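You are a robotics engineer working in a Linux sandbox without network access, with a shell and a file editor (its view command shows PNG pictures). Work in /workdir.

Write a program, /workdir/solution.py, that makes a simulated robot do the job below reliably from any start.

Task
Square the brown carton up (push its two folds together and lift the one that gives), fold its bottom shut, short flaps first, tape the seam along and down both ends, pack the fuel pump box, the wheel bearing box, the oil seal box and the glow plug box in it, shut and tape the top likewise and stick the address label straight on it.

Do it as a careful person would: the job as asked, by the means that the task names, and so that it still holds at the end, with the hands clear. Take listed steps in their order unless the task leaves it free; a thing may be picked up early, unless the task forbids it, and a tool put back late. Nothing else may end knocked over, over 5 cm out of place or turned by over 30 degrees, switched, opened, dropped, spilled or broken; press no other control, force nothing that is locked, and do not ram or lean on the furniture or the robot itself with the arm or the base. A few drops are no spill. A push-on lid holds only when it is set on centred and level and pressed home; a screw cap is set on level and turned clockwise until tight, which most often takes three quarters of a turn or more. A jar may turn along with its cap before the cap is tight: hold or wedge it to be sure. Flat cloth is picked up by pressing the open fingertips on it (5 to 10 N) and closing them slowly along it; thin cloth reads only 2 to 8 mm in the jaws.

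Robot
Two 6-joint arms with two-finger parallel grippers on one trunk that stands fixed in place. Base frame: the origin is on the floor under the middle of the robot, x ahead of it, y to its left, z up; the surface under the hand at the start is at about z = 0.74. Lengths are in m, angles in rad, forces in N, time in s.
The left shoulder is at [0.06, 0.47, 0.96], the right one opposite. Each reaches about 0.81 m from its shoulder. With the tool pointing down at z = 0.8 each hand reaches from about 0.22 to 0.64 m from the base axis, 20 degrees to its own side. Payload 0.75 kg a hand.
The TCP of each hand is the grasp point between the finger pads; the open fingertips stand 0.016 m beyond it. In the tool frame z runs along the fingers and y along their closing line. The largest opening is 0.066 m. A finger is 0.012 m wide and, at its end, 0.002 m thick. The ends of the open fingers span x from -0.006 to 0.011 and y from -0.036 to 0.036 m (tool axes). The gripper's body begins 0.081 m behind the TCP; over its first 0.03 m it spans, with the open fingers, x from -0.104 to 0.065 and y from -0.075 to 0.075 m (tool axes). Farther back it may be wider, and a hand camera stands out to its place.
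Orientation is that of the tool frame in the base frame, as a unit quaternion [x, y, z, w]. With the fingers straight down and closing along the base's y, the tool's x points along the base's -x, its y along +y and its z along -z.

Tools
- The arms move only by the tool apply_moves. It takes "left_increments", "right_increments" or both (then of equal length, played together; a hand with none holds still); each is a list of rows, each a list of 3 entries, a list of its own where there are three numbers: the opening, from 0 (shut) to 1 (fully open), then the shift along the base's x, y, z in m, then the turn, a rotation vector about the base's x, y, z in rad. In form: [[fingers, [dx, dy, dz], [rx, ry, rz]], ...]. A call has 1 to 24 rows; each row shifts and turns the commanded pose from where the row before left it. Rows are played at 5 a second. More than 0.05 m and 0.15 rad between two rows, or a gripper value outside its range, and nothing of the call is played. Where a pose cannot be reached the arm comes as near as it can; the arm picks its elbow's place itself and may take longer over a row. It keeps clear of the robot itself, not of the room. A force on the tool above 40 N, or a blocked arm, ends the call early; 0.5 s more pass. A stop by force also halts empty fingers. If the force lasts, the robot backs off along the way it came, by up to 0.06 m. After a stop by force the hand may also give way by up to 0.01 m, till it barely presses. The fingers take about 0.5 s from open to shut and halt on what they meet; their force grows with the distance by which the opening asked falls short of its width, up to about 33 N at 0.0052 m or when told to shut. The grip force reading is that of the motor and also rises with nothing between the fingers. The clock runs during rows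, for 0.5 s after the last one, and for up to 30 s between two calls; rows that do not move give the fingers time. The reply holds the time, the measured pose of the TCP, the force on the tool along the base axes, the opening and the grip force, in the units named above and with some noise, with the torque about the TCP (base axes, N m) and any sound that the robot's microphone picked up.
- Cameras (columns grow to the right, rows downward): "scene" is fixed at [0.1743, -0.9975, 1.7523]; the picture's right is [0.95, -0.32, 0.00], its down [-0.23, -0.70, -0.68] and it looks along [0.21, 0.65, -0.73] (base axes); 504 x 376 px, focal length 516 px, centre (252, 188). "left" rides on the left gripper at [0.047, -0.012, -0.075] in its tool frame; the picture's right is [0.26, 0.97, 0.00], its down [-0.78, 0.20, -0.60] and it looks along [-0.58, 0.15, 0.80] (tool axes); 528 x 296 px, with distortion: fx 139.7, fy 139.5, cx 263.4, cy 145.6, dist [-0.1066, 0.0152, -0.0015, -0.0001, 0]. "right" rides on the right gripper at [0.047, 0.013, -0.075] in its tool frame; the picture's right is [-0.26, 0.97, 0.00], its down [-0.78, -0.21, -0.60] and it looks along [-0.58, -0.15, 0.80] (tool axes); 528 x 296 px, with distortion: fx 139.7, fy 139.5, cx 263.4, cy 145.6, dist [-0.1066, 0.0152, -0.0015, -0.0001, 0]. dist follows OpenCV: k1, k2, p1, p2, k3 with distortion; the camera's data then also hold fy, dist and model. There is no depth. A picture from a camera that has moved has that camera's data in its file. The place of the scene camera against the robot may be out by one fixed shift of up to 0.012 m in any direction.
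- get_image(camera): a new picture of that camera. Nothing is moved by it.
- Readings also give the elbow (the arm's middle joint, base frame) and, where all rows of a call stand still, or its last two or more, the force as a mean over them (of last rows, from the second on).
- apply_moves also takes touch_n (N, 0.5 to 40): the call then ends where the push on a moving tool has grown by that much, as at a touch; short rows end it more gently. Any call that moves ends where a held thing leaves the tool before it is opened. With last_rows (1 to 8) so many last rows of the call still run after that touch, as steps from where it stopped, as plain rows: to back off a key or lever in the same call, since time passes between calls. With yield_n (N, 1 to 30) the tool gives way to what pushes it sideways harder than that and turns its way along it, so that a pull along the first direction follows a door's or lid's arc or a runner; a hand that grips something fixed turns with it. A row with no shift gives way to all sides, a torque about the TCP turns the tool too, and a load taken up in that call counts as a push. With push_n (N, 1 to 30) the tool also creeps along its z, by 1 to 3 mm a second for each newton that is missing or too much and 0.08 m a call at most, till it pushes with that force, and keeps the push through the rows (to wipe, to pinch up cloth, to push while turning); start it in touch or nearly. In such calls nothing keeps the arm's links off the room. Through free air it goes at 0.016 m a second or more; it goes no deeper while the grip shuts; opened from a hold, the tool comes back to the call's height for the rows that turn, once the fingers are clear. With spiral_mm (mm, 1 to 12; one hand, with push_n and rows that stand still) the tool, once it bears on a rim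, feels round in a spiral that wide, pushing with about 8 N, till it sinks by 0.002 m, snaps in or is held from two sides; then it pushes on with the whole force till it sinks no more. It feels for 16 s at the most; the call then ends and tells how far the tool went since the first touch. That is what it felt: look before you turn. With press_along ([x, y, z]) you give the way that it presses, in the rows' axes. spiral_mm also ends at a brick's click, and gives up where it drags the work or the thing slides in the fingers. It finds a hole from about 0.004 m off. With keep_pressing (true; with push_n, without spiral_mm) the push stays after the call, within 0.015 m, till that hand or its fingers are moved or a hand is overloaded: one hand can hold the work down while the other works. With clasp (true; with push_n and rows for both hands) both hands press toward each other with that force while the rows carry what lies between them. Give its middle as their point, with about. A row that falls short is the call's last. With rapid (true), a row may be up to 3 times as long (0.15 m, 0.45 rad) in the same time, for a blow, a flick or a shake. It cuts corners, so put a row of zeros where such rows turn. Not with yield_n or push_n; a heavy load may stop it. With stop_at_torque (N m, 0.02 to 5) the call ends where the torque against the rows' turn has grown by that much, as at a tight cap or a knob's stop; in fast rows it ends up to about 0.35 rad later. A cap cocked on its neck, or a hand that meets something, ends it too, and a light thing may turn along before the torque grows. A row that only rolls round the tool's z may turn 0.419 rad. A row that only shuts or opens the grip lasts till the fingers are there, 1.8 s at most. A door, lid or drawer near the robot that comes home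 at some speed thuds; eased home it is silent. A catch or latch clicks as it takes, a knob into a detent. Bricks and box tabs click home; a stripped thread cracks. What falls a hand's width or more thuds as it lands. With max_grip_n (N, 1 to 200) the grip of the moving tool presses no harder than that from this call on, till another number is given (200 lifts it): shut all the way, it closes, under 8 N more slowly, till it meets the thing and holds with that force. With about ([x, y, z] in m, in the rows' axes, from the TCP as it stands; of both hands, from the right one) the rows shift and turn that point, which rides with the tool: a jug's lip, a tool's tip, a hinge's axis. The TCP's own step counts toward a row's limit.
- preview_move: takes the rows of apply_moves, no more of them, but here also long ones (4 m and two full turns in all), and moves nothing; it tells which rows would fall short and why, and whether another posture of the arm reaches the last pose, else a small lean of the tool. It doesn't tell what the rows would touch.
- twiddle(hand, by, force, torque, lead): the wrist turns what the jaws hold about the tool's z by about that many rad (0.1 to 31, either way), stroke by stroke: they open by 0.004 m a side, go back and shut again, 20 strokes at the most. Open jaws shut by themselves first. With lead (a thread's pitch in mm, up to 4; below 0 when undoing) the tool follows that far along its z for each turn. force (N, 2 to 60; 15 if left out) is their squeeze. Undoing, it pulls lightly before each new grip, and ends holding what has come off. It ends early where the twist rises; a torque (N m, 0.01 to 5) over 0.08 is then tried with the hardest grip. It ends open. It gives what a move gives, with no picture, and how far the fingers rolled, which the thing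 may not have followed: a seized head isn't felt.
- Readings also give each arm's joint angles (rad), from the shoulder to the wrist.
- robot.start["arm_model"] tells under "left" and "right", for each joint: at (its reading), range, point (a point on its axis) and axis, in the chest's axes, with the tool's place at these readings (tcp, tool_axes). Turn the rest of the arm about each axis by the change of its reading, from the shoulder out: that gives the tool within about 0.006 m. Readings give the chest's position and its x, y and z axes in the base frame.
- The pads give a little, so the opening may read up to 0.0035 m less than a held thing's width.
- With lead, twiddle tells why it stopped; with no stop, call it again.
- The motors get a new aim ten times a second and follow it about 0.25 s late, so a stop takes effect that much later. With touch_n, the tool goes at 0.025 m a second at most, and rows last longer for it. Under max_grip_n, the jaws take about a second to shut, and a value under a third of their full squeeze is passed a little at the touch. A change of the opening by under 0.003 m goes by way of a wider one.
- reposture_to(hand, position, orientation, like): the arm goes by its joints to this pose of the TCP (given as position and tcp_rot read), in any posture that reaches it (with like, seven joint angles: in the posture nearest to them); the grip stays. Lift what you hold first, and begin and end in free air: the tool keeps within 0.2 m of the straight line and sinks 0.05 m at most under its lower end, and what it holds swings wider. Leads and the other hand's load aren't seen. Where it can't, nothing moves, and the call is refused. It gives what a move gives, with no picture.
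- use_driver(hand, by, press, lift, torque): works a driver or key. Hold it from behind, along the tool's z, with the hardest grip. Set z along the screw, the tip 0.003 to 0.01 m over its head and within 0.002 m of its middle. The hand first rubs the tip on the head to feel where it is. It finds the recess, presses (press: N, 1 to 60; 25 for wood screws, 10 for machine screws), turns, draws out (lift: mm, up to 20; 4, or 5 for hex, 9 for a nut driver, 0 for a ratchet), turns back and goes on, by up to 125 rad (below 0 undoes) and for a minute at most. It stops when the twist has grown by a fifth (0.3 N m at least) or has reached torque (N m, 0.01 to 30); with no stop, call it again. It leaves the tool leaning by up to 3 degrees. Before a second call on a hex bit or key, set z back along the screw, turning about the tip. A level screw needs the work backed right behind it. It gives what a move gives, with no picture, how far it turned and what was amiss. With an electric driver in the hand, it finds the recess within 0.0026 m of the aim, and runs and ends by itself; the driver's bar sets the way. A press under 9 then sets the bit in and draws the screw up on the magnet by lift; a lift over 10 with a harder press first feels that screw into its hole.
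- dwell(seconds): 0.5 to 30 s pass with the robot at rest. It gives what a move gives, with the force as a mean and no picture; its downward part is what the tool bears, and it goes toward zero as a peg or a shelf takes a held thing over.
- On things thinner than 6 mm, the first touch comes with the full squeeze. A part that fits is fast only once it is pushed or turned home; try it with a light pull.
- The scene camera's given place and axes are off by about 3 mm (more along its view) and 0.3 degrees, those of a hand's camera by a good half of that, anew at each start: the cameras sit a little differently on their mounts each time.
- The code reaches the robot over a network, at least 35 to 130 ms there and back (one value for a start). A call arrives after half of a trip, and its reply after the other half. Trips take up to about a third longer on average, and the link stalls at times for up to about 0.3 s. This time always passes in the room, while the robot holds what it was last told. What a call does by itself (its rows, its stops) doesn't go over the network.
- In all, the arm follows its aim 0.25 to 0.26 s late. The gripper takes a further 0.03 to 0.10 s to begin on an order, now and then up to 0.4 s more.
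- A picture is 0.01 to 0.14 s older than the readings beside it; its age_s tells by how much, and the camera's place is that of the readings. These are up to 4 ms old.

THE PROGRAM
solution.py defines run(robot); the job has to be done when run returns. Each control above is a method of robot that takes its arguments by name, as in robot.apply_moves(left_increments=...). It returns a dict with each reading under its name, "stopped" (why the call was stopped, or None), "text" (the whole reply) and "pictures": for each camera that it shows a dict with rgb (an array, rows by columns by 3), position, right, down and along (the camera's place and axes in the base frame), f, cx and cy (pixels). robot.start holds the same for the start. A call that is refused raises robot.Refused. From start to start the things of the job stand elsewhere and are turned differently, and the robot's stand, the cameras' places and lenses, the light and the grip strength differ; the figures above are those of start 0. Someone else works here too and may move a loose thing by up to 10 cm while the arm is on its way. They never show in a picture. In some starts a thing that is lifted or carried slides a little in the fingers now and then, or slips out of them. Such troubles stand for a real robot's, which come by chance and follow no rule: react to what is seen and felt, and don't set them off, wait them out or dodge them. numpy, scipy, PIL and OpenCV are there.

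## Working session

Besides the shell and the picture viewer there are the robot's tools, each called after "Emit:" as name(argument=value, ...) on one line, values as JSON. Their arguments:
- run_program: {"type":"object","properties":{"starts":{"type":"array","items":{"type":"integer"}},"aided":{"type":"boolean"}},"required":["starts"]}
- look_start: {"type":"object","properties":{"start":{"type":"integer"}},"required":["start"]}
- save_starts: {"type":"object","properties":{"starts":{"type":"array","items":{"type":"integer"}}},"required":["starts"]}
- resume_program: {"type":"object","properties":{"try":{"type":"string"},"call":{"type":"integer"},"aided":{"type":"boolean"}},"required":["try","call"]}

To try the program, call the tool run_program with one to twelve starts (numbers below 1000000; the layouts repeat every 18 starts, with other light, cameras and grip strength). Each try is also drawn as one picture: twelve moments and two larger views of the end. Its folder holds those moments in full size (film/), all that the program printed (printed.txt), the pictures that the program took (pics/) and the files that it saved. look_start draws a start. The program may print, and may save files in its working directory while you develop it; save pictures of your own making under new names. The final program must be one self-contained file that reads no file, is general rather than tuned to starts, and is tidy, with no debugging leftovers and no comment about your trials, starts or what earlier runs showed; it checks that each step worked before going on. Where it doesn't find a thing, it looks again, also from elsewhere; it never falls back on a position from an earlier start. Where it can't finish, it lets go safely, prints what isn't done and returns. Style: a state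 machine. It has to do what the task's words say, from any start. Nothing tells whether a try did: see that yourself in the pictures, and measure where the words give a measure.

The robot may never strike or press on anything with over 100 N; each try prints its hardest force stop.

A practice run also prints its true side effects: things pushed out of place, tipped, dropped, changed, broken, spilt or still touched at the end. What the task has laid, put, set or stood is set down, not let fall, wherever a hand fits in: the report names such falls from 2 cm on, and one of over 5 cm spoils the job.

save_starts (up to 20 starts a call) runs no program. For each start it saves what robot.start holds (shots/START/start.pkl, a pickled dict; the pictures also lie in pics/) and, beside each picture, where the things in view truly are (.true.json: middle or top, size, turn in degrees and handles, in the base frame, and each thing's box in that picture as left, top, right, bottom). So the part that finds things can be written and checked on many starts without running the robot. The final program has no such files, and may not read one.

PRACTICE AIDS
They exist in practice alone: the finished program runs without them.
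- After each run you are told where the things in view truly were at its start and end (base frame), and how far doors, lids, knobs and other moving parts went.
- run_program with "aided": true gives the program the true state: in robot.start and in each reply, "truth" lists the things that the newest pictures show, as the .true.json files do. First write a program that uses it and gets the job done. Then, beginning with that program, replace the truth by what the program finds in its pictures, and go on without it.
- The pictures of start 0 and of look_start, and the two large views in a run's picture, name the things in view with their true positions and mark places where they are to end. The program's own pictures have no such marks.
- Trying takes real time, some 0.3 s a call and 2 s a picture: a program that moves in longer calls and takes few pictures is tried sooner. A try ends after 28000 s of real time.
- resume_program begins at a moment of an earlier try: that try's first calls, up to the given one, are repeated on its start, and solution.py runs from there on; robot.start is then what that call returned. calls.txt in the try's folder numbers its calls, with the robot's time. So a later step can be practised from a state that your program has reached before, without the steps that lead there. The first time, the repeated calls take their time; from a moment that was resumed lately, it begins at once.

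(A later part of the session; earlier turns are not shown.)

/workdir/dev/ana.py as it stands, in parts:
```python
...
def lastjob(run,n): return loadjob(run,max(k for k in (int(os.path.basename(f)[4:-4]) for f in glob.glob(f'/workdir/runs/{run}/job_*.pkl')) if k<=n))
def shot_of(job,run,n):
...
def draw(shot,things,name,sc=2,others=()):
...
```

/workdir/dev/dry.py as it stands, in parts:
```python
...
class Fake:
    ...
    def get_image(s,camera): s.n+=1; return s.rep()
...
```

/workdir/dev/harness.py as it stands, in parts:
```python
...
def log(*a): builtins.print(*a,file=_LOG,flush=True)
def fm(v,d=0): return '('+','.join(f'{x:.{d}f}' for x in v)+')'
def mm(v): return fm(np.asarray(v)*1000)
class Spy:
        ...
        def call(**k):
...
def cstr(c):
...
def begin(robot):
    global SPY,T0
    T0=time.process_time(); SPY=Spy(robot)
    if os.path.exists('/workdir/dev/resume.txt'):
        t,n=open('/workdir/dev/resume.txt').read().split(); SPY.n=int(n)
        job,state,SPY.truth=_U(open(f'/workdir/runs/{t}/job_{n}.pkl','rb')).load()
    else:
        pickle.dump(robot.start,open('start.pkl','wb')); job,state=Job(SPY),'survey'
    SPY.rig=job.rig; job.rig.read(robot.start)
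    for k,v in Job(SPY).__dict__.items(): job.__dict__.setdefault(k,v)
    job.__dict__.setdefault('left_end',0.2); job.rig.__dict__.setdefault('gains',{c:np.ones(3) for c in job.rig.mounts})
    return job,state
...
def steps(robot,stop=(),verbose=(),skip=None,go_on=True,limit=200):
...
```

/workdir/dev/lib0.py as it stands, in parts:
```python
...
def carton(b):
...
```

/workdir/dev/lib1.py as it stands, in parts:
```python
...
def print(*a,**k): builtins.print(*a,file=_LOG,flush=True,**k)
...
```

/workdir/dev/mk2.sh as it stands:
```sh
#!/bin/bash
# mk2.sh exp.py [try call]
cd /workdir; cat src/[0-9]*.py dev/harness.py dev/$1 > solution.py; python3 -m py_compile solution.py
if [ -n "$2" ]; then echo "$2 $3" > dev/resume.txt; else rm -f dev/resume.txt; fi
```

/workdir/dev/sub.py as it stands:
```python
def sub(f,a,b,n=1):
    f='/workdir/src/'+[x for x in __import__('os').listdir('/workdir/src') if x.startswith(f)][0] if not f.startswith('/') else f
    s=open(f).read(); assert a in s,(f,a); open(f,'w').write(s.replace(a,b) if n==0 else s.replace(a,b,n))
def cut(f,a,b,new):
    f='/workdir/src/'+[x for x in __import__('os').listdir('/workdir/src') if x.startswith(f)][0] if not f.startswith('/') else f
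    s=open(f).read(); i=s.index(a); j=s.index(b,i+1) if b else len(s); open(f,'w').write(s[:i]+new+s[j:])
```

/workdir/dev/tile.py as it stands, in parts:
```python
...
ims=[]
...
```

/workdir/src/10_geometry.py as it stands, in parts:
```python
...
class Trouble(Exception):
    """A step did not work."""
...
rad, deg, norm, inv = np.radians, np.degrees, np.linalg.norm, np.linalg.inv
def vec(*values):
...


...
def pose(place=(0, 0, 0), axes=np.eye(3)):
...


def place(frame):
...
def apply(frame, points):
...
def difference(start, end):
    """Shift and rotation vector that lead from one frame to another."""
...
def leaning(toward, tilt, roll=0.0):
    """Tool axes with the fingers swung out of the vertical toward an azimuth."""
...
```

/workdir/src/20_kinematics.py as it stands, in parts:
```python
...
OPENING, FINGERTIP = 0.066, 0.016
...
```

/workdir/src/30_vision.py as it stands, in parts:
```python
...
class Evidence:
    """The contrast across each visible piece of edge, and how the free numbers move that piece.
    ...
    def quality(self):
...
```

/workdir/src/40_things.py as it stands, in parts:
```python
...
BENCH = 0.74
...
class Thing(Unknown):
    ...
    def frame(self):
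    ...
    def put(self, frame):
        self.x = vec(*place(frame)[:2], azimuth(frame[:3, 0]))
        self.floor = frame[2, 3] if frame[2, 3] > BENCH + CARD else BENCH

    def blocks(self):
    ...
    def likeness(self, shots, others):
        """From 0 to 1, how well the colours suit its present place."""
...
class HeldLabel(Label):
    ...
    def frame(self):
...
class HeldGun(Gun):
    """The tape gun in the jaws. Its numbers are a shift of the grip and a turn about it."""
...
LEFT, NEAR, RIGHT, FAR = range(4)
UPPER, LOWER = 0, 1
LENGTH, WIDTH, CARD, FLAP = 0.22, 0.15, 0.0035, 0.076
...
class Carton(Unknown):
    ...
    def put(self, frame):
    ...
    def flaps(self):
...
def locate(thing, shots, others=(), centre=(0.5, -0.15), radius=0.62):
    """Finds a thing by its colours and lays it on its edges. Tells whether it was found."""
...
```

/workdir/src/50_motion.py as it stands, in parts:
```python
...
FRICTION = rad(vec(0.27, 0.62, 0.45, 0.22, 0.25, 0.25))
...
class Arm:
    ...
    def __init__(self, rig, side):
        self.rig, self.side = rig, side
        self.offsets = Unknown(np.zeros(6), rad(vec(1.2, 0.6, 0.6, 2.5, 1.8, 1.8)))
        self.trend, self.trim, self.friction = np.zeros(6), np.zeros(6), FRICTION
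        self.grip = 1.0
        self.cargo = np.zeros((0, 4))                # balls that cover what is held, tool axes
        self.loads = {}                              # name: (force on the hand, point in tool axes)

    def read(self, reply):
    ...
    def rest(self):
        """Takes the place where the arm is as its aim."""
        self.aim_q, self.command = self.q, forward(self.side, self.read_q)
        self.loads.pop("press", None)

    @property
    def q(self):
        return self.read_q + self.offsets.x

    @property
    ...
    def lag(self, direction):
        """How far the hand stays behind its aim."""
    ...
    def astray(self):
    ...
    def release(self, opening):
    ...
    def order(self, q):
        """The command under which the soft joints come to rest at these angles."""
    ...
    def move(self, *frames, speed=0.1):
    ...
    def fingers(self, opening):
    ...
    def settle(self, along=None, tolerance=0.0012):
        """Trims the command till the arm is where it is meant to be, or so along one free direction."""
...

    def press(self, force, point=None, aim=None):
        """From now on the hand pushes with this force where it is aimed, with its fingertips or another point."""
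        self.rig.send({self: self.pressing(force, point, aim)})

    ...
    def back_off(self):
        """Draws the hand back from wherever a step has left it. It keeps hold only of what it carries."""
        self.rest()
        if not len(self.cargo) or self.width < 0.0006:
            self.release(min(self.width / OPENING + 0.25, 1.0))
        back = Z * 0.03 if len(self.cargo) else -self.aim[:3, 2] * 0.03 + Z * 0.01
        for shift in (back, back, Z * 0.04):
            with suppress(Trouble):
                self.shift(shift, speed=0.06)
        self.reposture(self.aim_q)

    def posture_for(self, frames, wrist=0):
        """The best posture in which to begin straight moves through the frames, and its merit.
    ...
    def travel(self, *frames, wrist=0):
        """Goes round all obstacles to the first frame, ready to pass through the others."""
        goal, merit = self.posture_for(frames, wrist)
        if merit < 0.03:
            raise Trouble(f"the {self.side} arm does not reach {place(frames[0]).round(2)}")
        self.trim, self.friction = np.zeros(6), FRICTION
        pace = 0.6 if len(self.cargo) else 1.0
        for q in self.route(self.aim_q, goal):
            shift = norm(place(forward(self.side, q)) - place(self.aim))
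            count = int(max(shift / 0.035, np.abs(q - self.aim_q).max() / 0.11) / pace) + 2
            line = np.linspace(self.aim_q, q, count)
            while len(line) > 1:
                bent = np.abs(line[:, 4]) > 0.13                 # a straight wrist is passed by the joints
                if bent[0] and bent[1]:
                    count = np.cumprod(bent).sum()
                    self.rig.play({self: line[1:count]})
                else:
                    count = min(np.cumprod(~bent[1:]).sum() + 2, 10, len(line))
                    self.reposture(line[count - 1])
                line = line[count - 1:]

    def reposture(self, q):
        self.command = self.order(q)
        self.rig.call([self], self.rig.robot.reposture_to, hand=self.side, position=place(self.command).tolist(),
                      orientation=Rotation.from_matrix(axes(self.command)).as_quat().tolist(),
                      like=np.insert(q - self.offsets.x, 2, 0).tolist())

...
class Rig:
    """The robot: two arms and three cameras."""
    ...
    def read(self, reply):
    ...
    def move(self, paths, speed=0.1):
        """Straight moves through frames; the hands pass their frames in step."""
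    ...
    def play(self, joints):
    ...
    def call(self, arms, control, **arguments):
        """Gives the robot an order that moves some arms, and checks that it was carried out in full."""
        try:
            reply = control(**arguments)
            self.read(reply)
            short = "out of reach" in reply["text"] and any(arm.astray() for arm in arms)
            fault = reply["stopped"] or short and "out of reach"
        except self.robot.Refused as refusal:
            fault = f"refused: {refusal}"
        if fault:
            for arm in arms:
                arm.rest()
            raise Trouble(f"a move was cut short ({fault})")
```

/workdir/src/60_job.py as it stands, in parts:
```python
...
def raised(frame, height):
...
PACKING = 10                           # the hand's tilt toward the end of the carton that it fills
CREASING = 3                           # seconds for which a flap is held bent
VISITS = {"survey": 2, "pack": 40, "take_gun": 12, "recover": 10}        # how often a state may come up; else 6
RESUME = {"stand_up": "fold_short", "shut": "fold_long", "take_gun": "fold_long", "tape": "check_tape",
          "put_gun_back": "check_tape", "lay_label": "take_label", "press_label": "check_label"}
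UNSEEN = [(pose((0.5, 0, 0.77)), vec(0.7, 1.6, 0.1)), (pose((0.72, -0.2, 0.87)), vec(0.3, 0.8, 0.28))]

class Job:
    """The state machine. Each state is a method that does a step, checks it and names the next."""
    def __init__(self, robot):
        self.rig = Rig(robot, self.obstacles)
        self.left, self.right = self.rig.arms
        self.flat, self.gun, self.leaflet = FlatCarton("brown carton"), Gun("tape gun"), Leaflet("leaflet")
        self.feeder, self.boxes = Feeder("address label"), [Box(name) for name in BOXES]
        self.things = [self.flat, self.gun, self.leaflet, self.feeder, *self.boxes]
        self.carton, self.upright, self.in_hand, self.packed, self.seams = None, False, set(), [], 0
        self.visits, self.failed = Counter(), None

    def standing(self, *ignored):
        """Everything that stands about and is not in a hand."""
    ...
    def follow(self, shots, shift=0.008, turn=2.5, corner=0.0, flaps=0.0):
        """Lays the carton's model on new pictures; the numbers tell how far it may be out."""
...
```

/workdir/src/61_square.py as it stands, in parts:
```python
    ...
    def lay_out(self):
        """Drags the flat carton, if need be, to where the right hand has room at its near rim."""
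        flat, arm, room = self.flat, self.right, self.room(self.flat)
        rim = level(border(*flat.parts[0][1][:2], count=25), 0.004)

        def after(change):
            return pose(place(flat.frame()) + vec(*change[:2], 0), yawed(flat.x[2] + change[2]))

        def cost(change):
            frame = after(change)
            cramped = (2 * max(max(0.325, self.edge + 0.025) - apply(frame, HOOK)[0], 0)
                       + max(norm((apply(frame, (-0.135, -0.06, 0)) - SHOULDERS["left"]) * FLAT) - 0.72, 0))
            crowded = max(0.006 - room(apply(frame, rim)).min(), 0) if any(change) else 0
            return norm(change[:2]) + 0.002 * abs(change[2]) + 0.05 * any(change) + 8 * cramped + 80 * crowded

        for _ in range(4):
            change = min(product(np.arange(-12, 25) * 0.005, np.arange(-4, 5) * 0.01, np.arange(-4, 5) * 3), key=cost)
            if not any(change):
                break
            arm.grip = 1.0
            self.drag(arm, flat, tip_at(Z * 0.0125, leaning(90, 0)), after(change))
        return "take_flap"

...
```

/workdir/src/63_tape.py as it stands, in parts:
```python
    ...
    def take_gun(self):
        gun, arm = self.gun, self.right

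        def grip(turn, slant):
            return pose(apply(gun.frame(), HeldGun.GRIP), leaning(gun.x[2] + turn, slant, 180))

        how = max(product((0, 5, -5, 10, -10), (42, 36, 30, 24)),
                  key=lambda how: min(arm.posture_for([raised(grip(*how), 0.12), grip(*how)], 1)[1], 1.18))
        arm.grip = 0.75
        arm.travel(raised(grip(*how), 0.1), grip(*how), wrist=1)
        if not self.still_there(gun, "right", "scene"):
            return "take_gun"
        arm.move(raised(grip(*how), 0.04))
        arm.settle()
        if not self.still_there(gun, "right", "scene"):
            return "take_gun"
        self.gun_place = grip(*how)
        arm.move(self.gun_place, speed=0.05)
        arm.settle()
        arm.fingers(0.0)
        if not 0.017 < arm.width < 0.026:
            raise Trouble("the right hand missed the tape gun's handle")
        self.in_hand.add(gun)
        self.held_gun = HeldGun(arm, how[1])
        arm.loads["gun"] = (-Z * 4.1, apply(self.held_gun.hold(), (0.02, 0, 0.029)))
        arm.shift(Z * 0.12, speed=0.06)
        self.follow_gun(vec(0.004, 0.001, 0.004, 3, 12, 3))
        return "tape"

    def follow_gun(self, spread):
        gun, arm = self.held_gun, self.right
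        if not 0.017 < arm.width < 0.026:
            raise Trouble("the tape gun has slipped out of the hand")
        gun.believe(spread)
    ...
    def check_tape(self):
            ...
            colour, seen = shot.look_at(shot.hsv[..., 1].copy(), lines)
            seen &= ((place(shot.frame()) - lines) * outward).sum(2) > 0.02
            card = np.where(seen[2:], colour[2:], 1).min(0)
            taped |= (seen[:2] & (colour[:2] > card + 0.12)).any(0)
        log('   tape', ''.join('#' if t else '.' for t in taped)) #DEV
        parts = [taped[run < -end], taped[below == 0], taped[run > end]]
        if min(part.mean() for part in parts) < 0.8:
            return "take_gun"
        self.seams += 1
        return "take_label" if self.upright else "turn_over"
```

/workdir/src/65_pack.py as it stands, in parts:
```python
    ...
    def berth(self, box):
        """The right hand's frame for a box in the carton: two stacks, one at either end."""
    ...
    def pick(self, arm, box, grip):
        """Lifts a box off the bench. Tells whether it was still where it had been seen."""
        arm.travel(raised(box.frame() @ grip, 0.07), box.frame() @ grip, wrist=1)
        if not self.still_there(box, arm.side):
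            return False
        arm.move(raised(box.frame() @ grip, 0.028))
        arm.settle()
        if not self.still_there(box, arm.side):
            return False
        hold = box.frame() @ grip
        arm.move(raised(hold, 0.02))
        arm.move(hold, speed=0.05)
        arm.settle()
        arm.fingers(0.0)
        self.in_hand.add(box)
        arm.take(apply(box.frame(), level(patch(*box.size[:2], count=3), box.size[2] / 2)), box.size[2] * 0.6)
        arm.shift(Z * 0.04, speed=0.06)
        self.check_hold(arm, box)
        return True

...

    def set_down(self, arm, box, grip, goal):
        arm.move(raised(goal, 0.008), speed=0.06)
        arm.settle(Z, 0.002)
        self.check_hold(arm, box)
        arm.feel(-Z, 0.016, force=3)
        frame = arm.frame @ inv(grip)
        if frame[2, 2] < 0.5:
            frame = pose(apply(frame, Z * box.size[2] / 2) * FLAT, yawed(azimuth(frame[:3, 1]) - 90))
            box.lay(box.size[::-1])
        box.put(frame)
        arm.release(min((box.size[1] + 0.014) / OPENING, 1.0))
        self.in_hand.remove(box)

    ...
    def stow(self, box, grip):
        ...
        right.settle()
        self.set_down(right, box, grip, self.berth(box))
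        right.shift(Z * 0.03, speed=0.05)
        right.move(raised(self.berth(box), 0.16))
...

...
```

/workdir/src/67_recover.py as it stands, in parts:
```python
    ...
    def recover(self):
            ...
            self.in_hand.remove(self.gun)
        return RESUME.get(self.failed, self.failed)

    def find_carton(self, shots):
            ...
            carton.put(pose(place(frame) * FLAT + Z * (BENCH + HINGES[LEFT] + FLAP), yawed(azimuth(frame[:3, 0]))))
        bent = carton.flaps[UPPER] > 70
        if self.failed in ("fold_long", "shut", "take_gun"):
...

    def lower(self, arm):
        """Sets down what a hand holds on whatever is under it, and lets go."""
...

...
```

```bash
cd /workdir; cat > /tmp/a.py <<'E'
exec(open('/workdir/dev/ana.py').read())
run='095_start27'
ns=sorted(int(os.path.basename(f)[1:5]) for f in glob.glob(f'runs/{run}/p0*.pkl'))
ns=[n for n in ns if 527<n<537]; print(ns)
j=lastjob(run,528); b=j.boxes[0]; b.x=vec(0.248,-0.403,0); print(b.x,b.size)
for n in ns:
    s=shot_of(j,run,n); b.x=vec(0.248,-0.403,0)
    draw(s,[b],f'/tmp/w{n}.png',others=j.standing(b))
    print(n,Evidence([b],[s],[],5,j.standing(b)).quality(),b.likeness([s],j.standing(b)),locate(b,[s],j.standing(b),b.x.copy(),0.13),b.quality,b.x)
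print(' '.join(f'/tmp/w{n}.png' for n in ns),file=open('/tmp/fs','w'))
E
python3 /tmp/a.py && python3 dev/tile.py t 2 0.7 $(cut -d' ' -f2-3 /tmp/fs)
```

```text
[529, 530, 536]
[ 0.248 -0.403  0.   ] [0.085 0.052 0.04 ]
529 0.5444377 0.6460405 True 0.4874518 [ 0.24820856 -0.40337918 -0.43893413]
530 0.5476268 0.6145227 True 0.48239937 [ 0.24803216 -0.40336642 -0.49945223]
536 0.30553994 0.6329535 True 0.33184448 [ 0.25052715 -0.40110385 -0.65805894]
```

View /workdir/v/t.png

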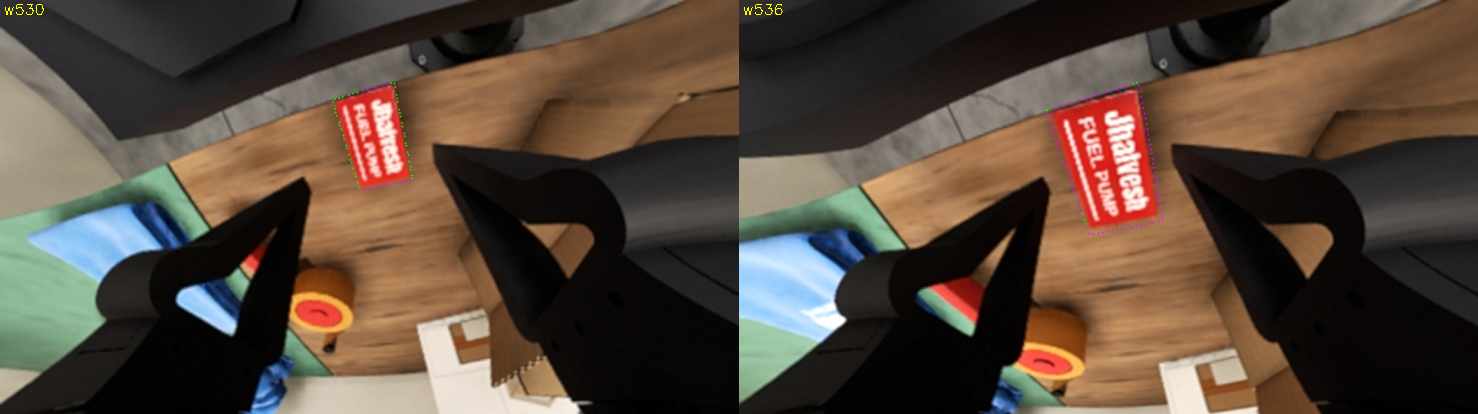

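```bash
cd /workdir; cat > /tmp/a.py <<'E'
exec(open('/workdir/dev/ana.py').read())
for n in (441,467,477,503,528): print(n,lastjob('095_start27',n).boxes[0].floor)
j=lastjob('095_start27',528); b=j.boxes[0]; b.floor=BENCH; s=shot_of(j,'095_start27',536); print(locate(b,[s],j.standing(b),b.x.copy(),0.13),b.quality,b.x)
E
python3 /tmp/a.py
cat > solution.py <<'E'
import pickle
def run(robot):
    print({k:v for k,v in robot.start.items() if k.startswith('right') })
    for c in ('right','scene','left'):
        r=robot.get_image(camera=c)
        print(c,[(t['name'],t['centre'],t['yaw'],t.get('tilt')) for t in r['truth'] if 'wheel' in t['name'] or 'feeder' in t['name']])
E
```

```text
441 0.74
467 0.74
477 0.74
503 0.7502588371362552
528 0.7502588371362552
True 0.55575067 [ 0.24970908 -0.40418361 -0.64041072]
```

Emit:
resume_program(try="094_start23", call=457, aided=true)

```text
start 23: the program ran to its end; ended at 629 s after 3 calls; force stops 0; side effects: sp bearing is still touched; picture: runs/096_start23/film.png
truly, at the start (base frame, m): fuel pump box middle [0.428, 0.136, 0.76], turned -9.0 degrees; brown carton inside top [0.38, -0.227, 0.818], turned -90.0 degrees; wheel bearing box middle [0.529, -0.08, 0.752], turned -93.0 degrees; oil seal box middle [0.429, -0.041, 0.756], turned -59.0 degrees; glow plug box middle [0.442, 0.051, 0.754], turned 169.0 degrees; address label middle [0.56, 0.033, 0.815], turned -90.0 degrees; brown carton back bottom flap middle [0.336, -0.377, 0.751], turned to 0.0 degrees (shut 90.0, open 0.0); brown carton back wall middle [0.425, -0.377, 0.751], turned to 178.0 degrees (shut 90.0, open 0.0); brown carton front bottom flap middle [0.336, -0.227, 0.742], turned to 0.0 degrees (shut 90.0, open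 0.0); brown carton right bottom flap middle [0.34, -0.412, 0.744], turned to -0.0 degrees (shut 90.0, open 0.0); brown carton left bottom flap middle [0.34, -0.192, 0.748], turned to 0.0 degrees (shut 90.0, open 0.0); brown carton right wall middle [0.425, -0.412, 0.744], turned to 2.0 degrees (shut 90.0, open 0.0); brown carton left wall middle [0.425, -0.192, 0.748], turned to 2.0 degrees (shut 90.0, open 0.0); label feeder middle [0.586, 0.033, 0.777], turned -90.0 degrees; brown carton back top flap middle [0.514, -0.377, 0.751], turned to 0.0 degrees (shut 90.0, open 0.0); brown carton front top flap middle [0.514, -0.227, 0.742], turned to 0.0 degrees (shut 90.0, open 0.0)
truly, at the end (base frame, m): brown carton middle [0.407, -0.137, 0.792], turned -29.0 degrees; wheel bearing box middle [0.529, -0.079, 0.752], turned -92.0 degrees; oil seal box middle [0.429, -0.041, 0.756], turned -59.0 degrees; glow plug box middle [0.442, 0.051, 0.754], turned 169.0 degrees; address label middle [0.56, 0.033, 0.815], turned -90.0 degrees; label feeder middle [0.586, 0.033, 0.777], turned -90.0 degrees; brown carton front top flap middle [0.413, -0.128, 0.88], turned to -16.9 degrees (shut 90.0, open 0.0); brown carton front bottom flap middle [0.389, -0.171, 0.742], turned to 90.0 degrees (shut 90.0, open 0.0); brown carton right wall middle [0.471, -0.26, 0.792], turned to 87.4 degrees (shut 90.0, open 0.0); brown carton right bottom flap middle [0.437, -0.243, 0.746], turned to 89.7 degrees (shut 90.0, open 0.0); brown carton right top flap middle [0.47, -0.26, 0.877], turned to 0.6 degrees (shut 90.0, open 0.0); brown carton left wall middle [0.275, -0.152, 0.792], turned to 87.4 degrees (shut 90.0, open 0.0); brown carton back wall middle [0.339, -0.275, 0.793], turned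 to 92.6 degrees (shut 90.0, open 0.0); brown carton left top flap middle [0.275, -0.152, 0.877], turned to -0.7 degrees (shut 90.0, open 0.0); brown carton back top flap middle [0.331, -0.288, 0.878], turned to -23.4 degrees (shut 90.0, open 0.0); leaflet middle [0.799, -0.302, 0.873], turned -90.0 degrees
truly, parts that move: brown carton back bottom flap turns from 90 (shut) to 0 (open) degrees: 0 at the start, -18.7 to 90.3 on the way, 89.9 at the end; brown carton back wall turns from 90 (shut) to 0 (open) degrees: 178 at the start, 45 to 178 on the way, 92.6 at the end; brown carton front bottom flap turns from 90 (shut) to 0 (open) degrees: 0 at the start, -4.8 to 90.4 on the way, 90 at the end; brown carton right bottom flap turns from 90 (shut) to 0 (open) degrees: -0 at the start, -0 to 113.2 on the way, 89.7 at the end; brown carton left bottom flap turns from 90 (shut) to 0 (open) degrees: 0 at the start, 0 to 117 on the way, 89.7 at the end; brown carton right wall turns from 90 (shut) to 0 (open) degrees: 2 at the start, 2 to 135 on the way, 87.4 at the end; brown carton left wall turns from 90 (shut) to 0 (open) degrees: 2 at the start, 2 to 135 on the way, 87.4 at the end; brown carton back top flap turns from 90 (shut) to 0 (open) degrees: 0 at the start, -45.6 to 3.4 on the way, -23.4 at the end
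{'right_position': [0.5359, -0.061, 0.7831], 'right_tcp_rot': [-0.661, 0.735, 0.093, 0.12], 'right_contact_force': [8.0, 2.3, 39.6], 'right_torque': [-0.18, 1.33, -0.06], 'right_gripper_width': 0.0654, 'right_finger_force': 0.2, 'right_joint angles': [0.644, 1.073, 0.0, 0.759, 0.232, 1.093, -0.906], 'right_elbow': [0.293, -0.294, 1.0509], "right joints allow a turn about the tool's z of": [3.84, -2.094]}
right [('wheel bearing box', [0.529, -0.079, 0.752], -92.0, 0), ('label feeder', [0.586, 0.033, 0.777], -90.0, 0)]
scene [('wheel bearing box', [0.529, -0.079, 0.752], -92.0, 0), ('label feeder', [0.586, 0.033, 0.777], -90.0, 0)]
left [('wheel bearing box', [0.529, -0.079, 0.752], -92.0, 0), ('label feeder', [0.586, 0.033, 0.777], -90.0, 0)]
```

```bash
cd /workdir; cat > /tmp/e.py <<'E'
exec(open('/workdir/dev/sub.py').read())
sub('50','''        self.grip = 1.0
        self.cargo''','''        self.grip = 1.0
        self.short = False                           # a move has fallen short, so the command is not known
        self.cargo''')
sub('50','''        for _ in range(4):
            shift, swing = difference(self.frame, self.aim)
            if along is not None:
                shift, swing = along * (shift @ along), np.zeros(3)
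            if norm(shift) < tolerance and norm(swing) < 0.015:
                return
''','''        force = self.force
        for _ in range(4):
            shift, swing = difference(self.frame, self.aim)
            if along is not None:
                shift, swing = along * (shift @ along), np.zeros(3)
            if norm(shift) < tolerance and norm(swing) < 0.015 or norm(self.force - force) > 15 or self.short:
                return
''')
sub('50','''        self.trim, self.friction = np.zeros(6), FRICTION
        pace''','''        self.trim, self.friction = np.zeros(6), FRICTION
        if self.short:
            self.reposture(self.aim_q)
        pace''')
sub('50','''        self.command = self.order(q)
        self.rig.call''','''        self.command, self.short = self.order(q), False
        self.rig.call''')
sub('50','''            short = "out of reach" in reply["text"] and any(arm.astray() for arm in arms)
            fault = reply["stopped"] or short and "out of reach"
''','''            for arm in arms:
                arm.short |= f"{arm.side} hand out of reach" in reply["text"]
            fault = reply["stopped"] or any(arm.short and arm.astray() for arm in arms) and "out of reach"
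''')
sub('50','''    def press(self, force''','''    def straddle(self, frame, height, what):
        """Lowers the open fingers round something; if one lands on its top, tries a little to either side."""
        for aside in (0, 0.003, -0.003):
            self.move(raised(frame, height) @ pose(Y * aside))
            self.settle()
            self.move(frame @ pose(Y * aside), speed=0.05)
            log('   straddle',what,aside,'%.1f'%(self.lag(-Z)*1000)) #DEV
            if self.lag(-Z) < 0.008 or self.short:
                self.settle()
                return
        raise Trouble(f"the {self.side} hand does not get round {what}")

    def press(self, force''')
sub('65','''        hold = box.frame() @ grip
        arm.move(raised(hold, 0.02))
        arm.move(hold, speed=0.05)
        arm.settle()
        arm.fingers(0.0)
''','''        arm.straddle(box.frame() @ grip, 0.023, f"the {box.name}")
        arm.fingers(0.0)
''')
E
python3 /tmp/e.py; grep -h -A2 "^TROUBLE.*left the tool\|^TROUBLE.*is not in the" runs/0[89]*/log.txt | grep -v "^--" | cut -c1-120 | grep -v "w6[56]" | awk '/^TROUBLE/{t=$2" "$11" "$12" "$13;next}{print t,$1,$2,$3,$7}'; grep -h "out of reach" runs/09*/log.txt | cut -c1-170 | sed 's/#[0-9]*//' | sort | uniq -c | sort -rn | head
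```

```text
pack 16 (right hand): #426 r (361,31,925) w0.0
pack 8 (right hand): #485 r (318,31,868) w0.0
pack 16 (right hand): #423 r (364,34,928) w0.0
pack 8 (right hand): #431 r (331,51,931) w0.0
pack right hand  #521 r (318,7,819) w0.0
recover 1 (right hand): #525 r (318,7,820) w0.0
pack 2 (left hand): #400 l (485,172,823) w0.0
pack 10 (right hand): #491 r (355,60,993) w0.0
pack 11 (right hand): #487 r (499,16,915) w0.0
put_gun_back 3 (right hand): #1153 l (358,272,1027) w0.0
put_gun_back 3 (right hand): #1153 r (401,-599,887) w0.0
      7 TROUBLE recover a move was cut short (out of reach)
      6       NOTE  right hand out of reach, approached as far as the arm can: row 1 (row 1: the arm would meet the robot's body; short by 0.003 m and 0.017 rad)
      4 TROUBLE turn_over a move was cut short (out of reach)
      3       NOTE  right hand out of reach, approached as far as the arm can: row 1 (row 1: the arm would meet the robot's body; short by 0.004 m and 0.0 rad)
      2       NOTE  right hand out of reach, approached as far as the arm can: row 1 (row 1: the arm would meet the robot's body; short by 0.011 m and 0.105 rad)
      2       NOTE  right hand out of reach, approached as far as the arm can: row 1 (row 1: the arm would meet the robot's body; short by 0.004 m and 0.017 rad)
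      1 TROUBLE put_gun_back a move was cut short (out of reach)
      1       NOTE  right hand out of reach, approached as far as the arm can: row 7 (row 7: the arm would meet the robot's body; short by 0.008 m and 0.14 rad)
      1       NOTE  right hand out of reach, approached as far as the arm can: row 4 (row 4: the arm would meet the robot's body; short by 0.012 m and 0.07 rad)
      1       NOTE  right hand out of reach, approached as far as the arm can: row 2 (row 2: the arm would meet the robot's body; short by 0.01 m and 0.0 rad)
```

```bash
cd /workdir; cat > /tmp/e.py <<'E'
exec(open('/workdir/dev/sub.py').read())
# set_down: floor from the goal
sub('65','''        box.put(frame)
        arm.release(min((box.size[1]''','''        box.put(frame)
        box.floor = floor
        arm.release(min((box.size[1]''')
sub('65','''    def set_down(self, arm, box, grip, goal):
''','''    def set_down(self, arm, box, grip, goal, floor=BENCH):
''')
sub('65','''        self.set_down(right, box, grip, self.berth(box))
''','''        self.set_down(right, box, grip, self.berth(box), (self.berth(box) @ inv(grip))[2, 3])
''')
sub('40','''        self.floor = frame[2, 3] if frame[2, 3] > BENCH + CARD else BENCH
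''','')
# gun home
sub('63','''        gun, arm = self.gun, self.right

        def grip(turn, slant):
            return pose(apply(gun.frame(), HeldGun.GRIP), leaning(gun.x[2] + turn, slant, 180))

        how = max(product((0, 5, -5, 10, -10), (42, 36, 30, 24)),
                  key=lambda how: min(arm.posture_for([raised(grip(*how), 0.12), grip(*how)], 1)[1], 1.18))
''','''        gun, arm = self.gun, self.right

        def grip(turn, slant):
            return gun.frame() @ pose(HeldGun.GRIP, leaning(turn, slant, 180))

        def ease(how):
            grips = [grip(*how), self.gun_home() @ inv(gun.frame()) @ grip(*how)]
            return min(1.18, *(arm.posture_for([raised(frame, 0.12), frame], 1)[1] for frame in grips))

        how = max(product((0, 5, -5, 10, -10), (42, 36, 30, 24)), key=ease)
''')
sub('63','''        self.gun_place = grip(*how)
        arm.move(self.gun_place, speed=0.05)
''','''        self.borrowed = self.gun_home()
        self.gun_place = self.borrowed @ inv(gun.frame()) @ grip(*how)
        arm.move(grip(*how), speed=0.05)
''')
sub('63','''        self.follow_gun(vec(0.004, 0.001, 0.004, 3, 12, 3))
        return "tape"
''','''        self.follow_gun(vec(0.004, 0.001, 0.004, 3, 12, 3))
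        return "put_gun_back" if self.seams > self.upright else "tape"

    def gun_home(self):
        """Where the gun is to be put back: where it was taken from, even if it has been dropped since."""
        return self.gun.frame() if self.borrowed is None else self.borrowed
''')
sub('63','''        self.seams += 1
        return''','''        self.seams = 1 + self.upright
        shift, swing = difference(self.gun_home(), self.gun.frame())
        if norm(shift) > 0.025 or norm(swing) > rad(15):
            return "take_gun"
        self.borrowed = None
        return''')
sub('60','''        self.visits, self.failed = Counter(), None
''','''        self.visits, self.failed, self.borrowed = Counter(), None, None
''')
sub('60','''RESUME = {"stand_up": "fold_short", "shut": "fold_long", "take_gun": "fold_long", "tape": "check_tape",
          "put_gun_back": "check_tape", "lay_label": "take_label", "press_label": "check_label"}
''','''RESUME = {"stand_up": "fold_short", "lay_label": "take_label", "press_label": "check_label"}
SEALING = ("fold_long", "shut", "take_gun", "tape", "put_gun_back", "check_tape")
''')
sub('67','''        return RESUME.get(self.failed, self.failed)
''','''        if self.failed in SEALING:
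            return "check_tape" if self.carton.flaps[UPPER, [LEFT, RIGHT]].min() > 80 else "fold_long"
        return RESUME.get(self.failed, self.failed)
''')
cut('67','''        bent = carton.flaps[UPPER] > 70''','''    def lower(''','''        base, before, trials = carton.base, carton.x.copy(), []
        for angle in (50, 90) if self.failed in SEALING else (66,):          # folded flaps may have sprung back
            carton.base, carton.x = base, before.copy()
            carton.flaps[UPPER, carton.flaps[UPPER] > 70] = 90 if self.seams > self.upright else angle
            self.follow(shots, shift=0.025, turn=10, corner=2, flaps=15)
            self.follow(shots, corner=1.5, flaps=6)
            log('   carton',angle,'%.2f'%carton.quality,cstr(carton)) #DEV
            trials.append((carton.quality, carton.base, carton.x.copy()))
        _, carton.base, carton.x = max(trials, key=first)

''')
E
python3 /tmp/e.py
cat >> dev/harness.py <<'E'
def inject(plan):
    """plan: list of (state, side, rows): opens that hand after so many rows with cargo in free air in that state"""
    plan=list(plan); adv=Job.advance; call=Rig.call; st={'state':None,'rows':0}
    def advance(s,state):
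        st['state'],st['rows'],st['job']=state,0,s; return adv(s,state)
    def call2(s,arms,control,**k):
        if plan and plan[0][0]==st['state']:
            _,side,n=plan[0]; a=getattr(s,side); key=side+'_increments'
            if key in k and len(a.cargo) and 'press' not in a.loads:
                if st['rows']+len(k[key])>=n:
                    m=max(n-st['rows'],1); plan.pop(0)
                    k={x:v[:m]+[[0.8 if x==key else v[0][0],[0,0,0],[0,0,0]]]*4+[[v[0][0],[0,0,0],[0,0,0]]]*4 for x,v in k.items()}
                    r=control(**k); s.read(r)
                    for b in arms: b.rest()
                    log('   INJECTED',st['state'],n,mm(place(a.frame)),fm(a.frame[:3,2],2)); d={}
                    for c in ('scene','left','right'): SPY.get_image(camera=c); d.update(SPY.fresh)
                    for t in d.values():
                        if 'gun' in t['name'] or 'label' in t['name'] or t['name'].endswith(' box'): log('      ',t['name'],t['centre'],t['yaw'],'tilt',t.get('tilt'))
                    raise Trouble('injected slip')
                st['rows']+=len(k[key])
        return call(s,arms,control,**k)
    Job.advance,Rig.call=advance,call2
E
sed -i "s/job.__dict__.setdefault('left_end',0.2);/job.__dict__.setdefault('left_end',0.2); [a.__dict__.setdefault('short',False) for a in job.rig.arms];/" dev/harness.py
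grep "^===" runs/095_start23/log.txt | cut -c1-40 | tr '\n' ' '; sed -n '245,262p' runs/095_start23/calls.txt | tr '\n' ' '; grep -n "thing.put\|\.put(" src/*.py | cut -c1-140
```

```text
=== lay_out at call 31 t=45 cpu=16 === take_flap at call 45 t=74 cpu=19 === lift at call 81 t=115 cpu=21 === square_up at call 84 t=128 cpu=21 === stand_up at call 114 t=168 cpu=22 === fold_short at call 130 t=180 cpu=24 === fold_long at call 156 t=226 cpu=25 === shut at call 179 t=261 cpu=25 === take_gun at call 213 t=304 cpu=26 === tape at call 229 t=328 cpu=28 === put_gun_back at call 304 t=407 cpu=3 === check_tape at call 318 t=428 cpu=31 === turn_over at call 326 t=452 cpu=33 === spread at call 360 t=494 cpu=35 === pack at call 388 t=530 cpu=36 === pack at call 419 t=565 cpu=38 === pack at call 454 t=611 cpu=41 === pack at call 479 t=645 cpu=46 === pack at call 520 t=700 cpu=49 === pack at call 556 t=741 cpu=52 === pack at call 583 t=777 cpu=53 === pack at call 619 t=821 cpu=56 === fold_short at call 619 t=821 cpu=56 === fold_long at call 645 t=859 cpu=57 === shut at call 664 t=885 cpu=58 === take_gun at call 699 t=930 cpu=58 === tape at call 719 t=950 cpu=60 === put_gun_back at call 789 t=1026 cpu= === check_tape at call 799 t=1044 cpu=64 === take_label at call 807 t=1067 cpu=66 245 347.9 s apply_moves 246 348.0 s get_image 247 348.1 s get_image 248 350.3 s apply_moves 249 351.0 s apply_moves 250 351.8 s apply_moves 251 352.6 s apply_moves 252 353.4 s apply_moves 253 354.2 s apply_moves 254 354.9 s apply_moves 255 355.7 s apply_moves 256 356.5 s apply_moves 257 357.4 s apply_moves 258 358.2 s apply_moves 259 358.9 s apply_moves 260 360.1 s apply_moves 261 360.2 s get_image 262 360.3 s get_image src/60_job.py:139:        thing.put(goal)
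src/60_job.py:148:        carton.put(carton.frame())
src/61_square.py:147:            carton.put(arm.frame @ hold)
src/61_square.py:154:        carton.put(goal)
src/64_turn.py:49:        carton.put(goal)
src/65_pack.py:118:        box.put(frame)
src/67_recover.py:47:            carton.put(pose(place(frame) * FLAT + Z * (BENCH + HINGES[LEFT] + FLAP), yawed(azimuth(frame[:3, 0]))))
```

```bash
cd /workdir; cat > /tmp/e.py <<'E'
exec(open('/workdir/dev/sub.py').read())
cut('67','''        base, before, trials = carton.base''','''            self.follow(shots, shift=0.025''','''        base, before, trials = carton.base, carton.x.copy(), []
        guesses = [carton.flaps[UPPER].copy()]
        if self.failed in SEALING and self.seams <= self.upright:
            guesses += [np.minimum(guesses[0], SPRUNG), SPRUNG]
        for guess in guesses:
            carton.base, carton.x = base, before.copy()
            carton.flaps[UPPER] = guess
''')
sub('67',"log('   carton',angle,","log('   carton',guess,")
sub('60','''CREASING = 3 ''','''SPRUNG = vec(50, 80, 50, 80)           # the flaps' angles when they were shut but are let go untaped
CREASING = 3 ''')
E
python3 /tmp/e.py
cat > dev/x3.py <<'E'
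def run(robot):
    inject([('tape','right',10),('tape','right',20),('tape','right',30),('tape','right',40)]); steps(robot,stop=('turn_over',))
E
dev/mk2.sh x3.py 095_start23 229
```

```text
(no output)
```

Emit:
resume_program(try="095_start23", call=229, aided=true)

```text
start 23: the program ran to its end; ended at 1063 s after 621 calls; force stops 0; side effects: none; picture: runs/097_start23/film.png
truly, at the start (base frame, m): fuel pump box middle [0.428, 0.136, 0.76], turned -9.0 degrees; brown carton inside top [0.38, -0.227, 0.818], turned -90.0 degrees; wheel bearing box middle [0.529, -0.08, 0.752], turned -93.0 degrees; oil seal box middle [0.429, -0.041, 0.756], turned -59.0 degrees; glow plug box middle [0.442, 0.051, 0.754], turned 169.0 degrees; address label middle [0.56, 0.033, 0.815], turned -90.0 degrees; brown carton back bottom flap middle [0.336, -0.377, 0.751], turned to 0.0 degrees (shut 90.0, open 0.0); brown carton back wall middle [0.425, -0.377, 0.751], turned to 178.0 degrees (shut 90.0, open 0.0); brown carton front bottom flap middle [0.336, -0.227, 0.742], turned to 0.0 degrees (shut 90.0, open 0.0); brown carton right bottom flap middle [0.34, -0.412, 0.744], turned to -0.0 degrees (shut 90.0, open 0.0); brown carton left bottom flap middle [0.34, -0.192, 0.748], turned to 0.0 degrees (shut 90.0, open 0.0); brown carton right wall middle [0.425, -0.412, 0.744], turned to 2.0 degrees (shut 90.0, open 0.0); brown carton left wall middle [0.425, -0.192, 0.748], turned to 2.0 degrees (shut 90.0, open 0.0); label feeder middle [0.586, 0.033, 0.777], turned -90.0 degrees; brown carton back top flap middle [0.514, -0.377, 0.751], turned to 0.0 degrees (shut 90.0, open 0.0); brown carton front top flap middle [0.514, -0.227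, 0.742], turned to 0.0 degrees (shut 90.0, open 0.0)
truly, at the end (base frame, m): brown carton middle [0.421, -0.095, 0.866], turned 146.0 degrees; fuel pump box middle [0.428, 0.136, 0.76], turned -9.0 degrees; glow plug box middle [0.442, 0.051, 0.754], turned 169.0 degrees; address label middle [0.56, 0.033, 0.815], turned -90.0 degrees; brown carton back bottom flap middle [0.348, -0.195, 0.94], turned to 52.9 degrees (shut 90.0, open 0.0); brown carton left bottom flap middle [0.439, -0.197, 0.914], turned to 88.7 degrees (shut 90.0, open 0.0); brown carton back wall middle [0.332, -0.22, 0.866], turned to 92.4 degrees (shut 90.0, open 0.0); brown carton front bottom flap middle [0.405, -0.121, 0.94], turned to 53.0 degrees (shut 90.0, open 0.0); brown carton right bottom flap middle [0.314, -0.118, 0.914], turned to 88.7 degrees (shut 90.0, open 0.0); brown carton left wall middle [0.47, -0.22, 0.866], turned to 87.6 degrees (shut 90.0, open 0.0); brown carton right wall middle [0.283, -0.096, 0.866], turned to 87.6 degrees (shut 90.0, open 0.0); brown carton back top flap middle [0.332, -0.22, 0.778], turned to 0.2 degrees (shut 90.0, open 0.0); brown carton left top flap middle [0.47, -0.22, 0.782], turned to -0.8 degrees (shut 90.0, open 0.0); brown carton front top flap middle [0.421, -0.096, 0.778], turned to 1.8 degrees (shut 90.0, open 0.0); brown carton right top flap middle [0.284, -0.096, 0.782], turned to 0.7 degrees (shut 90.0, open 0.0); label feeder middle [0.586, 0.033, 0.777], turned -90.0 degrees
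truly, parts that move: brown carton back bottom flap turns from 90 (shut) to 0 (open) degrees: 0 at the start, -24.9 to 90.3 on the way, 52.9 at the end; brown carton back wall turns from 90 (shut) to 0 (open) degrees: 178 at the start, 45 to 178 on the way, 92.4 at the end; brown carton front bottom flap turns from 90 (shut) to 0 (open) degrees: 0 at the start, -5.1 to 90.4 on the way, 53 at the end; brown carton right bottom flap turns from 90 (shut) to 0 (open) degrees: -0 at the start, -0 to 113.3 on the way, 88.7 at the end; brown carton left bottom flap turns from 90 (shut) to 0 (open) degrees: 0 at the start, 0 to 114.4 on the way, 88.7 at the end; brown carton right wall turns from 90 (shut) to 0 (open) degrees: 2 at the start, 2 to 135 on the way, 87.6 at the end; brown carton left wall turns from 90 (shut) to 0 (open) degrees: 2 at the start, 2 to 135 on the way, 87.6 at the end; brown carton back top flap turns from 90 (shut) to 0 (open) degrees: 0 at the start, -2.3 to 3.2 on the way, 0.2 at the end
tape: injected slip
recover: the tape gun is not in sight
recover: the tape gun is not in sight
recover: the tape gun is not in sight
recover: the tape gun is not in sight
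recover: the tape gun is not in sight
recover: the tape gun is not in sight
recover: the tape gun is not in sight
recover: the tape gun is not in sight
recover: the tape gun is not in sight
recover: the tape gun is not in sight
Not done: fold and tape its bottom, pack the fuel pump box, pack the wheel bearing box, pack the oil seal box, pack the glow plug box, fold and tape its top, stick the label straight on it
```

```bash
cd /workdir; grep -v "^  follow #\|GUN\|down?\|^ #\| box " runs/097_start23/log.txt | cut -c1-170 | head -70
```

```text
   INJECTED tape 10 (534,-627,967) (0.75,0.15,-0.64)
       address label [0.56, 0.033, 0.815] -90.0 tilt 0
       red tape gun [0.433, -0.642, 0.767] 41.0 tilt 176
       label feeder [0.586, 0.033, 0.777] -90.0 tilt 0
TROUBLE tape injected slip
   TRUTH trouble #236 o(380,-212,866) az151 w(-0.00,-0.00,1.00) th87 U(90,0,90,90) L(-1,1,3,-1)
=== recover at call 236 t=334 cpu=1
   carton [88.80038567 88.60577791 88.91357639 88.97579981] 0.43 o(371,-159,866) az146 w(0.00,0.00,1.00) th87 U(86,89,81,87) L(0,0,0,0)
   carton [50. 80. 50. 80.] 0.54 o(371,-158,866) az146 w(0.00,0.00,1.00) th87 U(52,89,53,87) L(0,0,0,0)
   carton [50. 80. 50. 80.] 0.54 o(371,-158,866) az146 w(0.00,0.00,1.00) th87 U(52,89,53,87) L(0,0,0,0)
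TROUBLE recover the tape gun is not in sight
   TRUTH trouble #298 o(377,-158,866) az147 w(-0.00,0.00,1.00) th88 U(53,89,53,89) L(2,1,0,-1)
=== recover at call 298 t=412 cpu=13
   carton [51.86290301 88.86238773 52.81039004 86.8387492 ] 0.53 o(372,-158,866) az146 w(0.00,0.00,1.00) th87 U(52,89,53,87) L(0,0,0,0)
   carton [50. 80. 50. 80.] 0.53 o(372,-158,866) az146 w(0.00,0.00,1.00) th87 U(52,89,53,87) L(0,0,0,0)
   carton [50. 80. 50. 80.] 0.53 o(372,-158,866) az146 w(0.00,0.00,1.00) th87 U(52,89,53,87) L(0,0,0,0)
TROUBLE recover the tape gun is not in sight
   TRUTH trouble #358 o(377,-158,866) az147 w(-0.00,0.00,1.00) th88 U(53,89,53,89) L(2,1,0,-1)
=== recover at call 358 t=484 cpu=24
   carton [51.99411324 89.11643566 53.10764615 87.07798363] 0.53 o(371,-158,866) az146 w(0.00,0.00,1.00) th87 U(52,89,53,87) L(0,0,0,0)
   carton [50. 80. 50. 80.] 0.53 o(371,-158,866) az146 w(0.00,0.00,1.00) th87 U(52,89,53,87) L(0,0,0,0)
   carton [50. 80. 50. 80.] 0.53 o(371,-158,866) az146 w(0.00,0.00,1.00) th87 U(52,89,53,87) L(0,0,0,0)
TROUBLE recover the tape gun is not in sight
   TRUTH trouble #418 o(377,-158,866) az147 w(-0.00,0.00,1.00) th88 U(53,89,53,89) L(2,1,0,-1)
=== recover at call 418 t=554 cpu=35
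   carton [51.9048993  89.25018201 52.73173224 86.93491513] 0.52 o(371,-158,866) az146 w(0.00,0.00,1.00) th88 U(52,90,53,86) L(0,0,0,0)
   carton [50. 80. 50. 80.] 0.52 o(371,-158,866) az146 w(0.00,0.00,1.00) th88 U(52,90,53,86) L(0,0,0,0)
   carton [50. 80. 50. 80.] 0.52 o(371,-158,866) az146 w(0.00,0.00,1.00) th88 U(52,90,53,86) L(0,0,0,0)
TROUBLE recover the tape gun is not in sight
   TRUTH trouble #478 o(377,-158,866) az147 w(-0.00,-0.00,1.00) th88 U(53,89,53,89) L(2,1,0,-1)
=== recover at call 478 t=624 cpu=46
   carton [51.88866532 89.62386134 53.0277501  86.17685117] 0.52 o(371,-158,866) az146 w(0.00,0.00,1.00) th88 U(52,89,53,86) L(0,0,0,0)
   carton [50. 80. 50. 80.] 0.52 o(371,-158,866) az146 w(0.00,0.00,1.00) th88 U(52,89,53,86) L(0,0,0,0)
   carton [50. 80. 50. 80.] 0.52 o(371,-158,866) az146 w(0.00,0.00,1.00) th88 U(52,89,53,86) L(0,0,0,0)
TROUBLE recover the tape gun is not in sight
   TRUTH trouble #538 o(377,-158,866) az147 w(-0.00,-0.00,1.00) th88 U(53,89,53,89) L(2,1,0,-1)
=== recover at call 538 t=695 cpu=58
   carton [51.89555755 89.49639099 53.03765376 86.14054611] 0.53 o(371,-158,866) az146 w(0.00,0.00,1.00) th88 U(52,89,53,87) L(0,0,0,0)
   carton [50. 80. 50. 80.] 0.53 o(371,-158,866) az146 w(0.00,0.00,1.00) th87 U(52,89,53,86) L(0,0,0,0)
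   carton [50. 80. 50. 80.] 0.53 o(371,-158,866) az146 w(0.00,0.00,1.00) th87 U(52,89,53,87) L(0,0,0,0)
TROUBLE recover the tape gun is not in sight
   TRUTH trouble #598 o(377,-158,866) az147 w(-0.00,-0.00,1.00) th88 U(53,89,53,89) L(2,1,0,-1)
=== recover at call 598 t=765 cpu=69
   carton [52.0557201  89.20934348 52.86018174 86.93930616] 0.52 o(371,-158,866) az146 w(0.00,0.00,1.00) th88 U(52,89,53,87) L(0,0,0,0)
   carton [50. 80. 50. 80.] 0.52 o(371,-158,866) az146 w(0.00,0.00,1.00) th88 U(52,89,53,87) L(0,0,0,0)
   carton [50. 80. 50. 80.] 0.52 o(371,-158,866) az146 w(0.00,0.00,1.00) th88 U(52,89,53,87) L(0,0,0,0)
TROUBLE recover the tape gun is not in sight
   TRUTH trouble #658 o(377,-158,866) az147 w(-0.00,-0.00,1.00) th88 U(53,89,53,89) L(2,1,0,-1)
=== recover at call 658 t=836 cpu=81
   carton [51.91545168 89.32496483 52.91816593 87.10942977] 0.52 o(371,-158,866) az146 w(0.00,0.00,1.00) th88 U(52,89,53,87) L(0,0,0,0)
   carton [50. 80. 50. 80.] 0.52 o(371,-158,866) az146 w(0.00,0.00,1.00) th88 U(52,89,53,87) L(0,0,0,0)
   carton [50. 80. 50. 80.] 0.52 o(371,-158,866) az146 w(0.00,0.00,1.00) th88 U(52,89,53,86) L(0,0,0,0)
TROUBLE recover the tape gun is not in sight
   TRUTH trouble #718 o(377,-158,866) az147 w(-0.00,-0.00,1.00) th88 U(53,89,53,89) L(2,1,0,-1)
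=== recover at call 718 t=906 cpu=91
   carton [51.91905185 89.38541435 53.03557726 86.52648903] 0.52 o(371,-158,866) az146 w(0.00,0.00,1.00) th88 U(52,89,53,86) L(0,0,0,0)
   carton [50. 80. 50. 80.] 0.52 o(371,-158,866) az146 w(0.00,0.00,1.00) th88 U(52,89,53,86) L(0,0,0,0)
   carton [50. 80. 50. 80.] 0.52 o(371,-158,866) az146 w(0.00,0.00,1.00) th88 U(52,89,53,86) L(0,0,0,0)
TROUBLE recover the tape gun is not in sight
   TRUTH trouble #778 o(377,-158,866) az147 w(-0.00,-0.00,1.00) th88 U(53,89,53,89) L(2,1,0,-1)
=== recover at call 778 t=976 cpu=102
   carton [51.91574739 89.33589034 52.94737828 86.32661952] 0.52 o(371,-158,866) az146 w(0.00,0.00,1.00) th88 U(52,89,53,86) L(0,0,0,0)
   carton [50. 80. 50. 80.] 0.52 o(371,-158,866) az146 w(0.00,0.00,1.00) th88 U(52,89,53,87) L(0,0,0,0)
   carton [50. 80. 50. 80.] 0.52 o(371,-158,866) az146 w(0.00,0.00,1.00) th88 U(52,89,53,87) L(0,0,0,0)
TROUBLE recover the tape gun is not in sight
   TRUTH trouble #838 o(377,-158,866) az147 w(-0.00,-0.00,1.00) th88 U(53,89,53,89) L(2,1,0,-1)
=== recover at call 838 t=1045 cpu=113
=== give_up at call 838 t=1045 cpu=113
=== done at call 850 t=1062 cpu=113
```

```bash
cd /workdir; cat > /tmp/e.py <<'E'
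exec(open('/workdir/dev/sub.py').read())
sub('50','''        self.rest()
        if not len(self.cargo) or self.width < 0.0006:
            self.release(min(self.width / OPENING + 0.25, 1.0))
''','''        self.loads.pop("press", None)
        self.trim, self.short = np.zeros(6), False
        self.rig.play({self: [self.q]})
        if not len(self.cargo) or self.width < 0.0006:
            self.release(min(self.width / OPENING + 0.25, 1.0))
''')
E
python3 /tmp/e.py
cat > dev/x3.py <<'E'
def run(robot): steps(robot)
E
dev/mk2.sh x3.py
```

```text
(no output)
```

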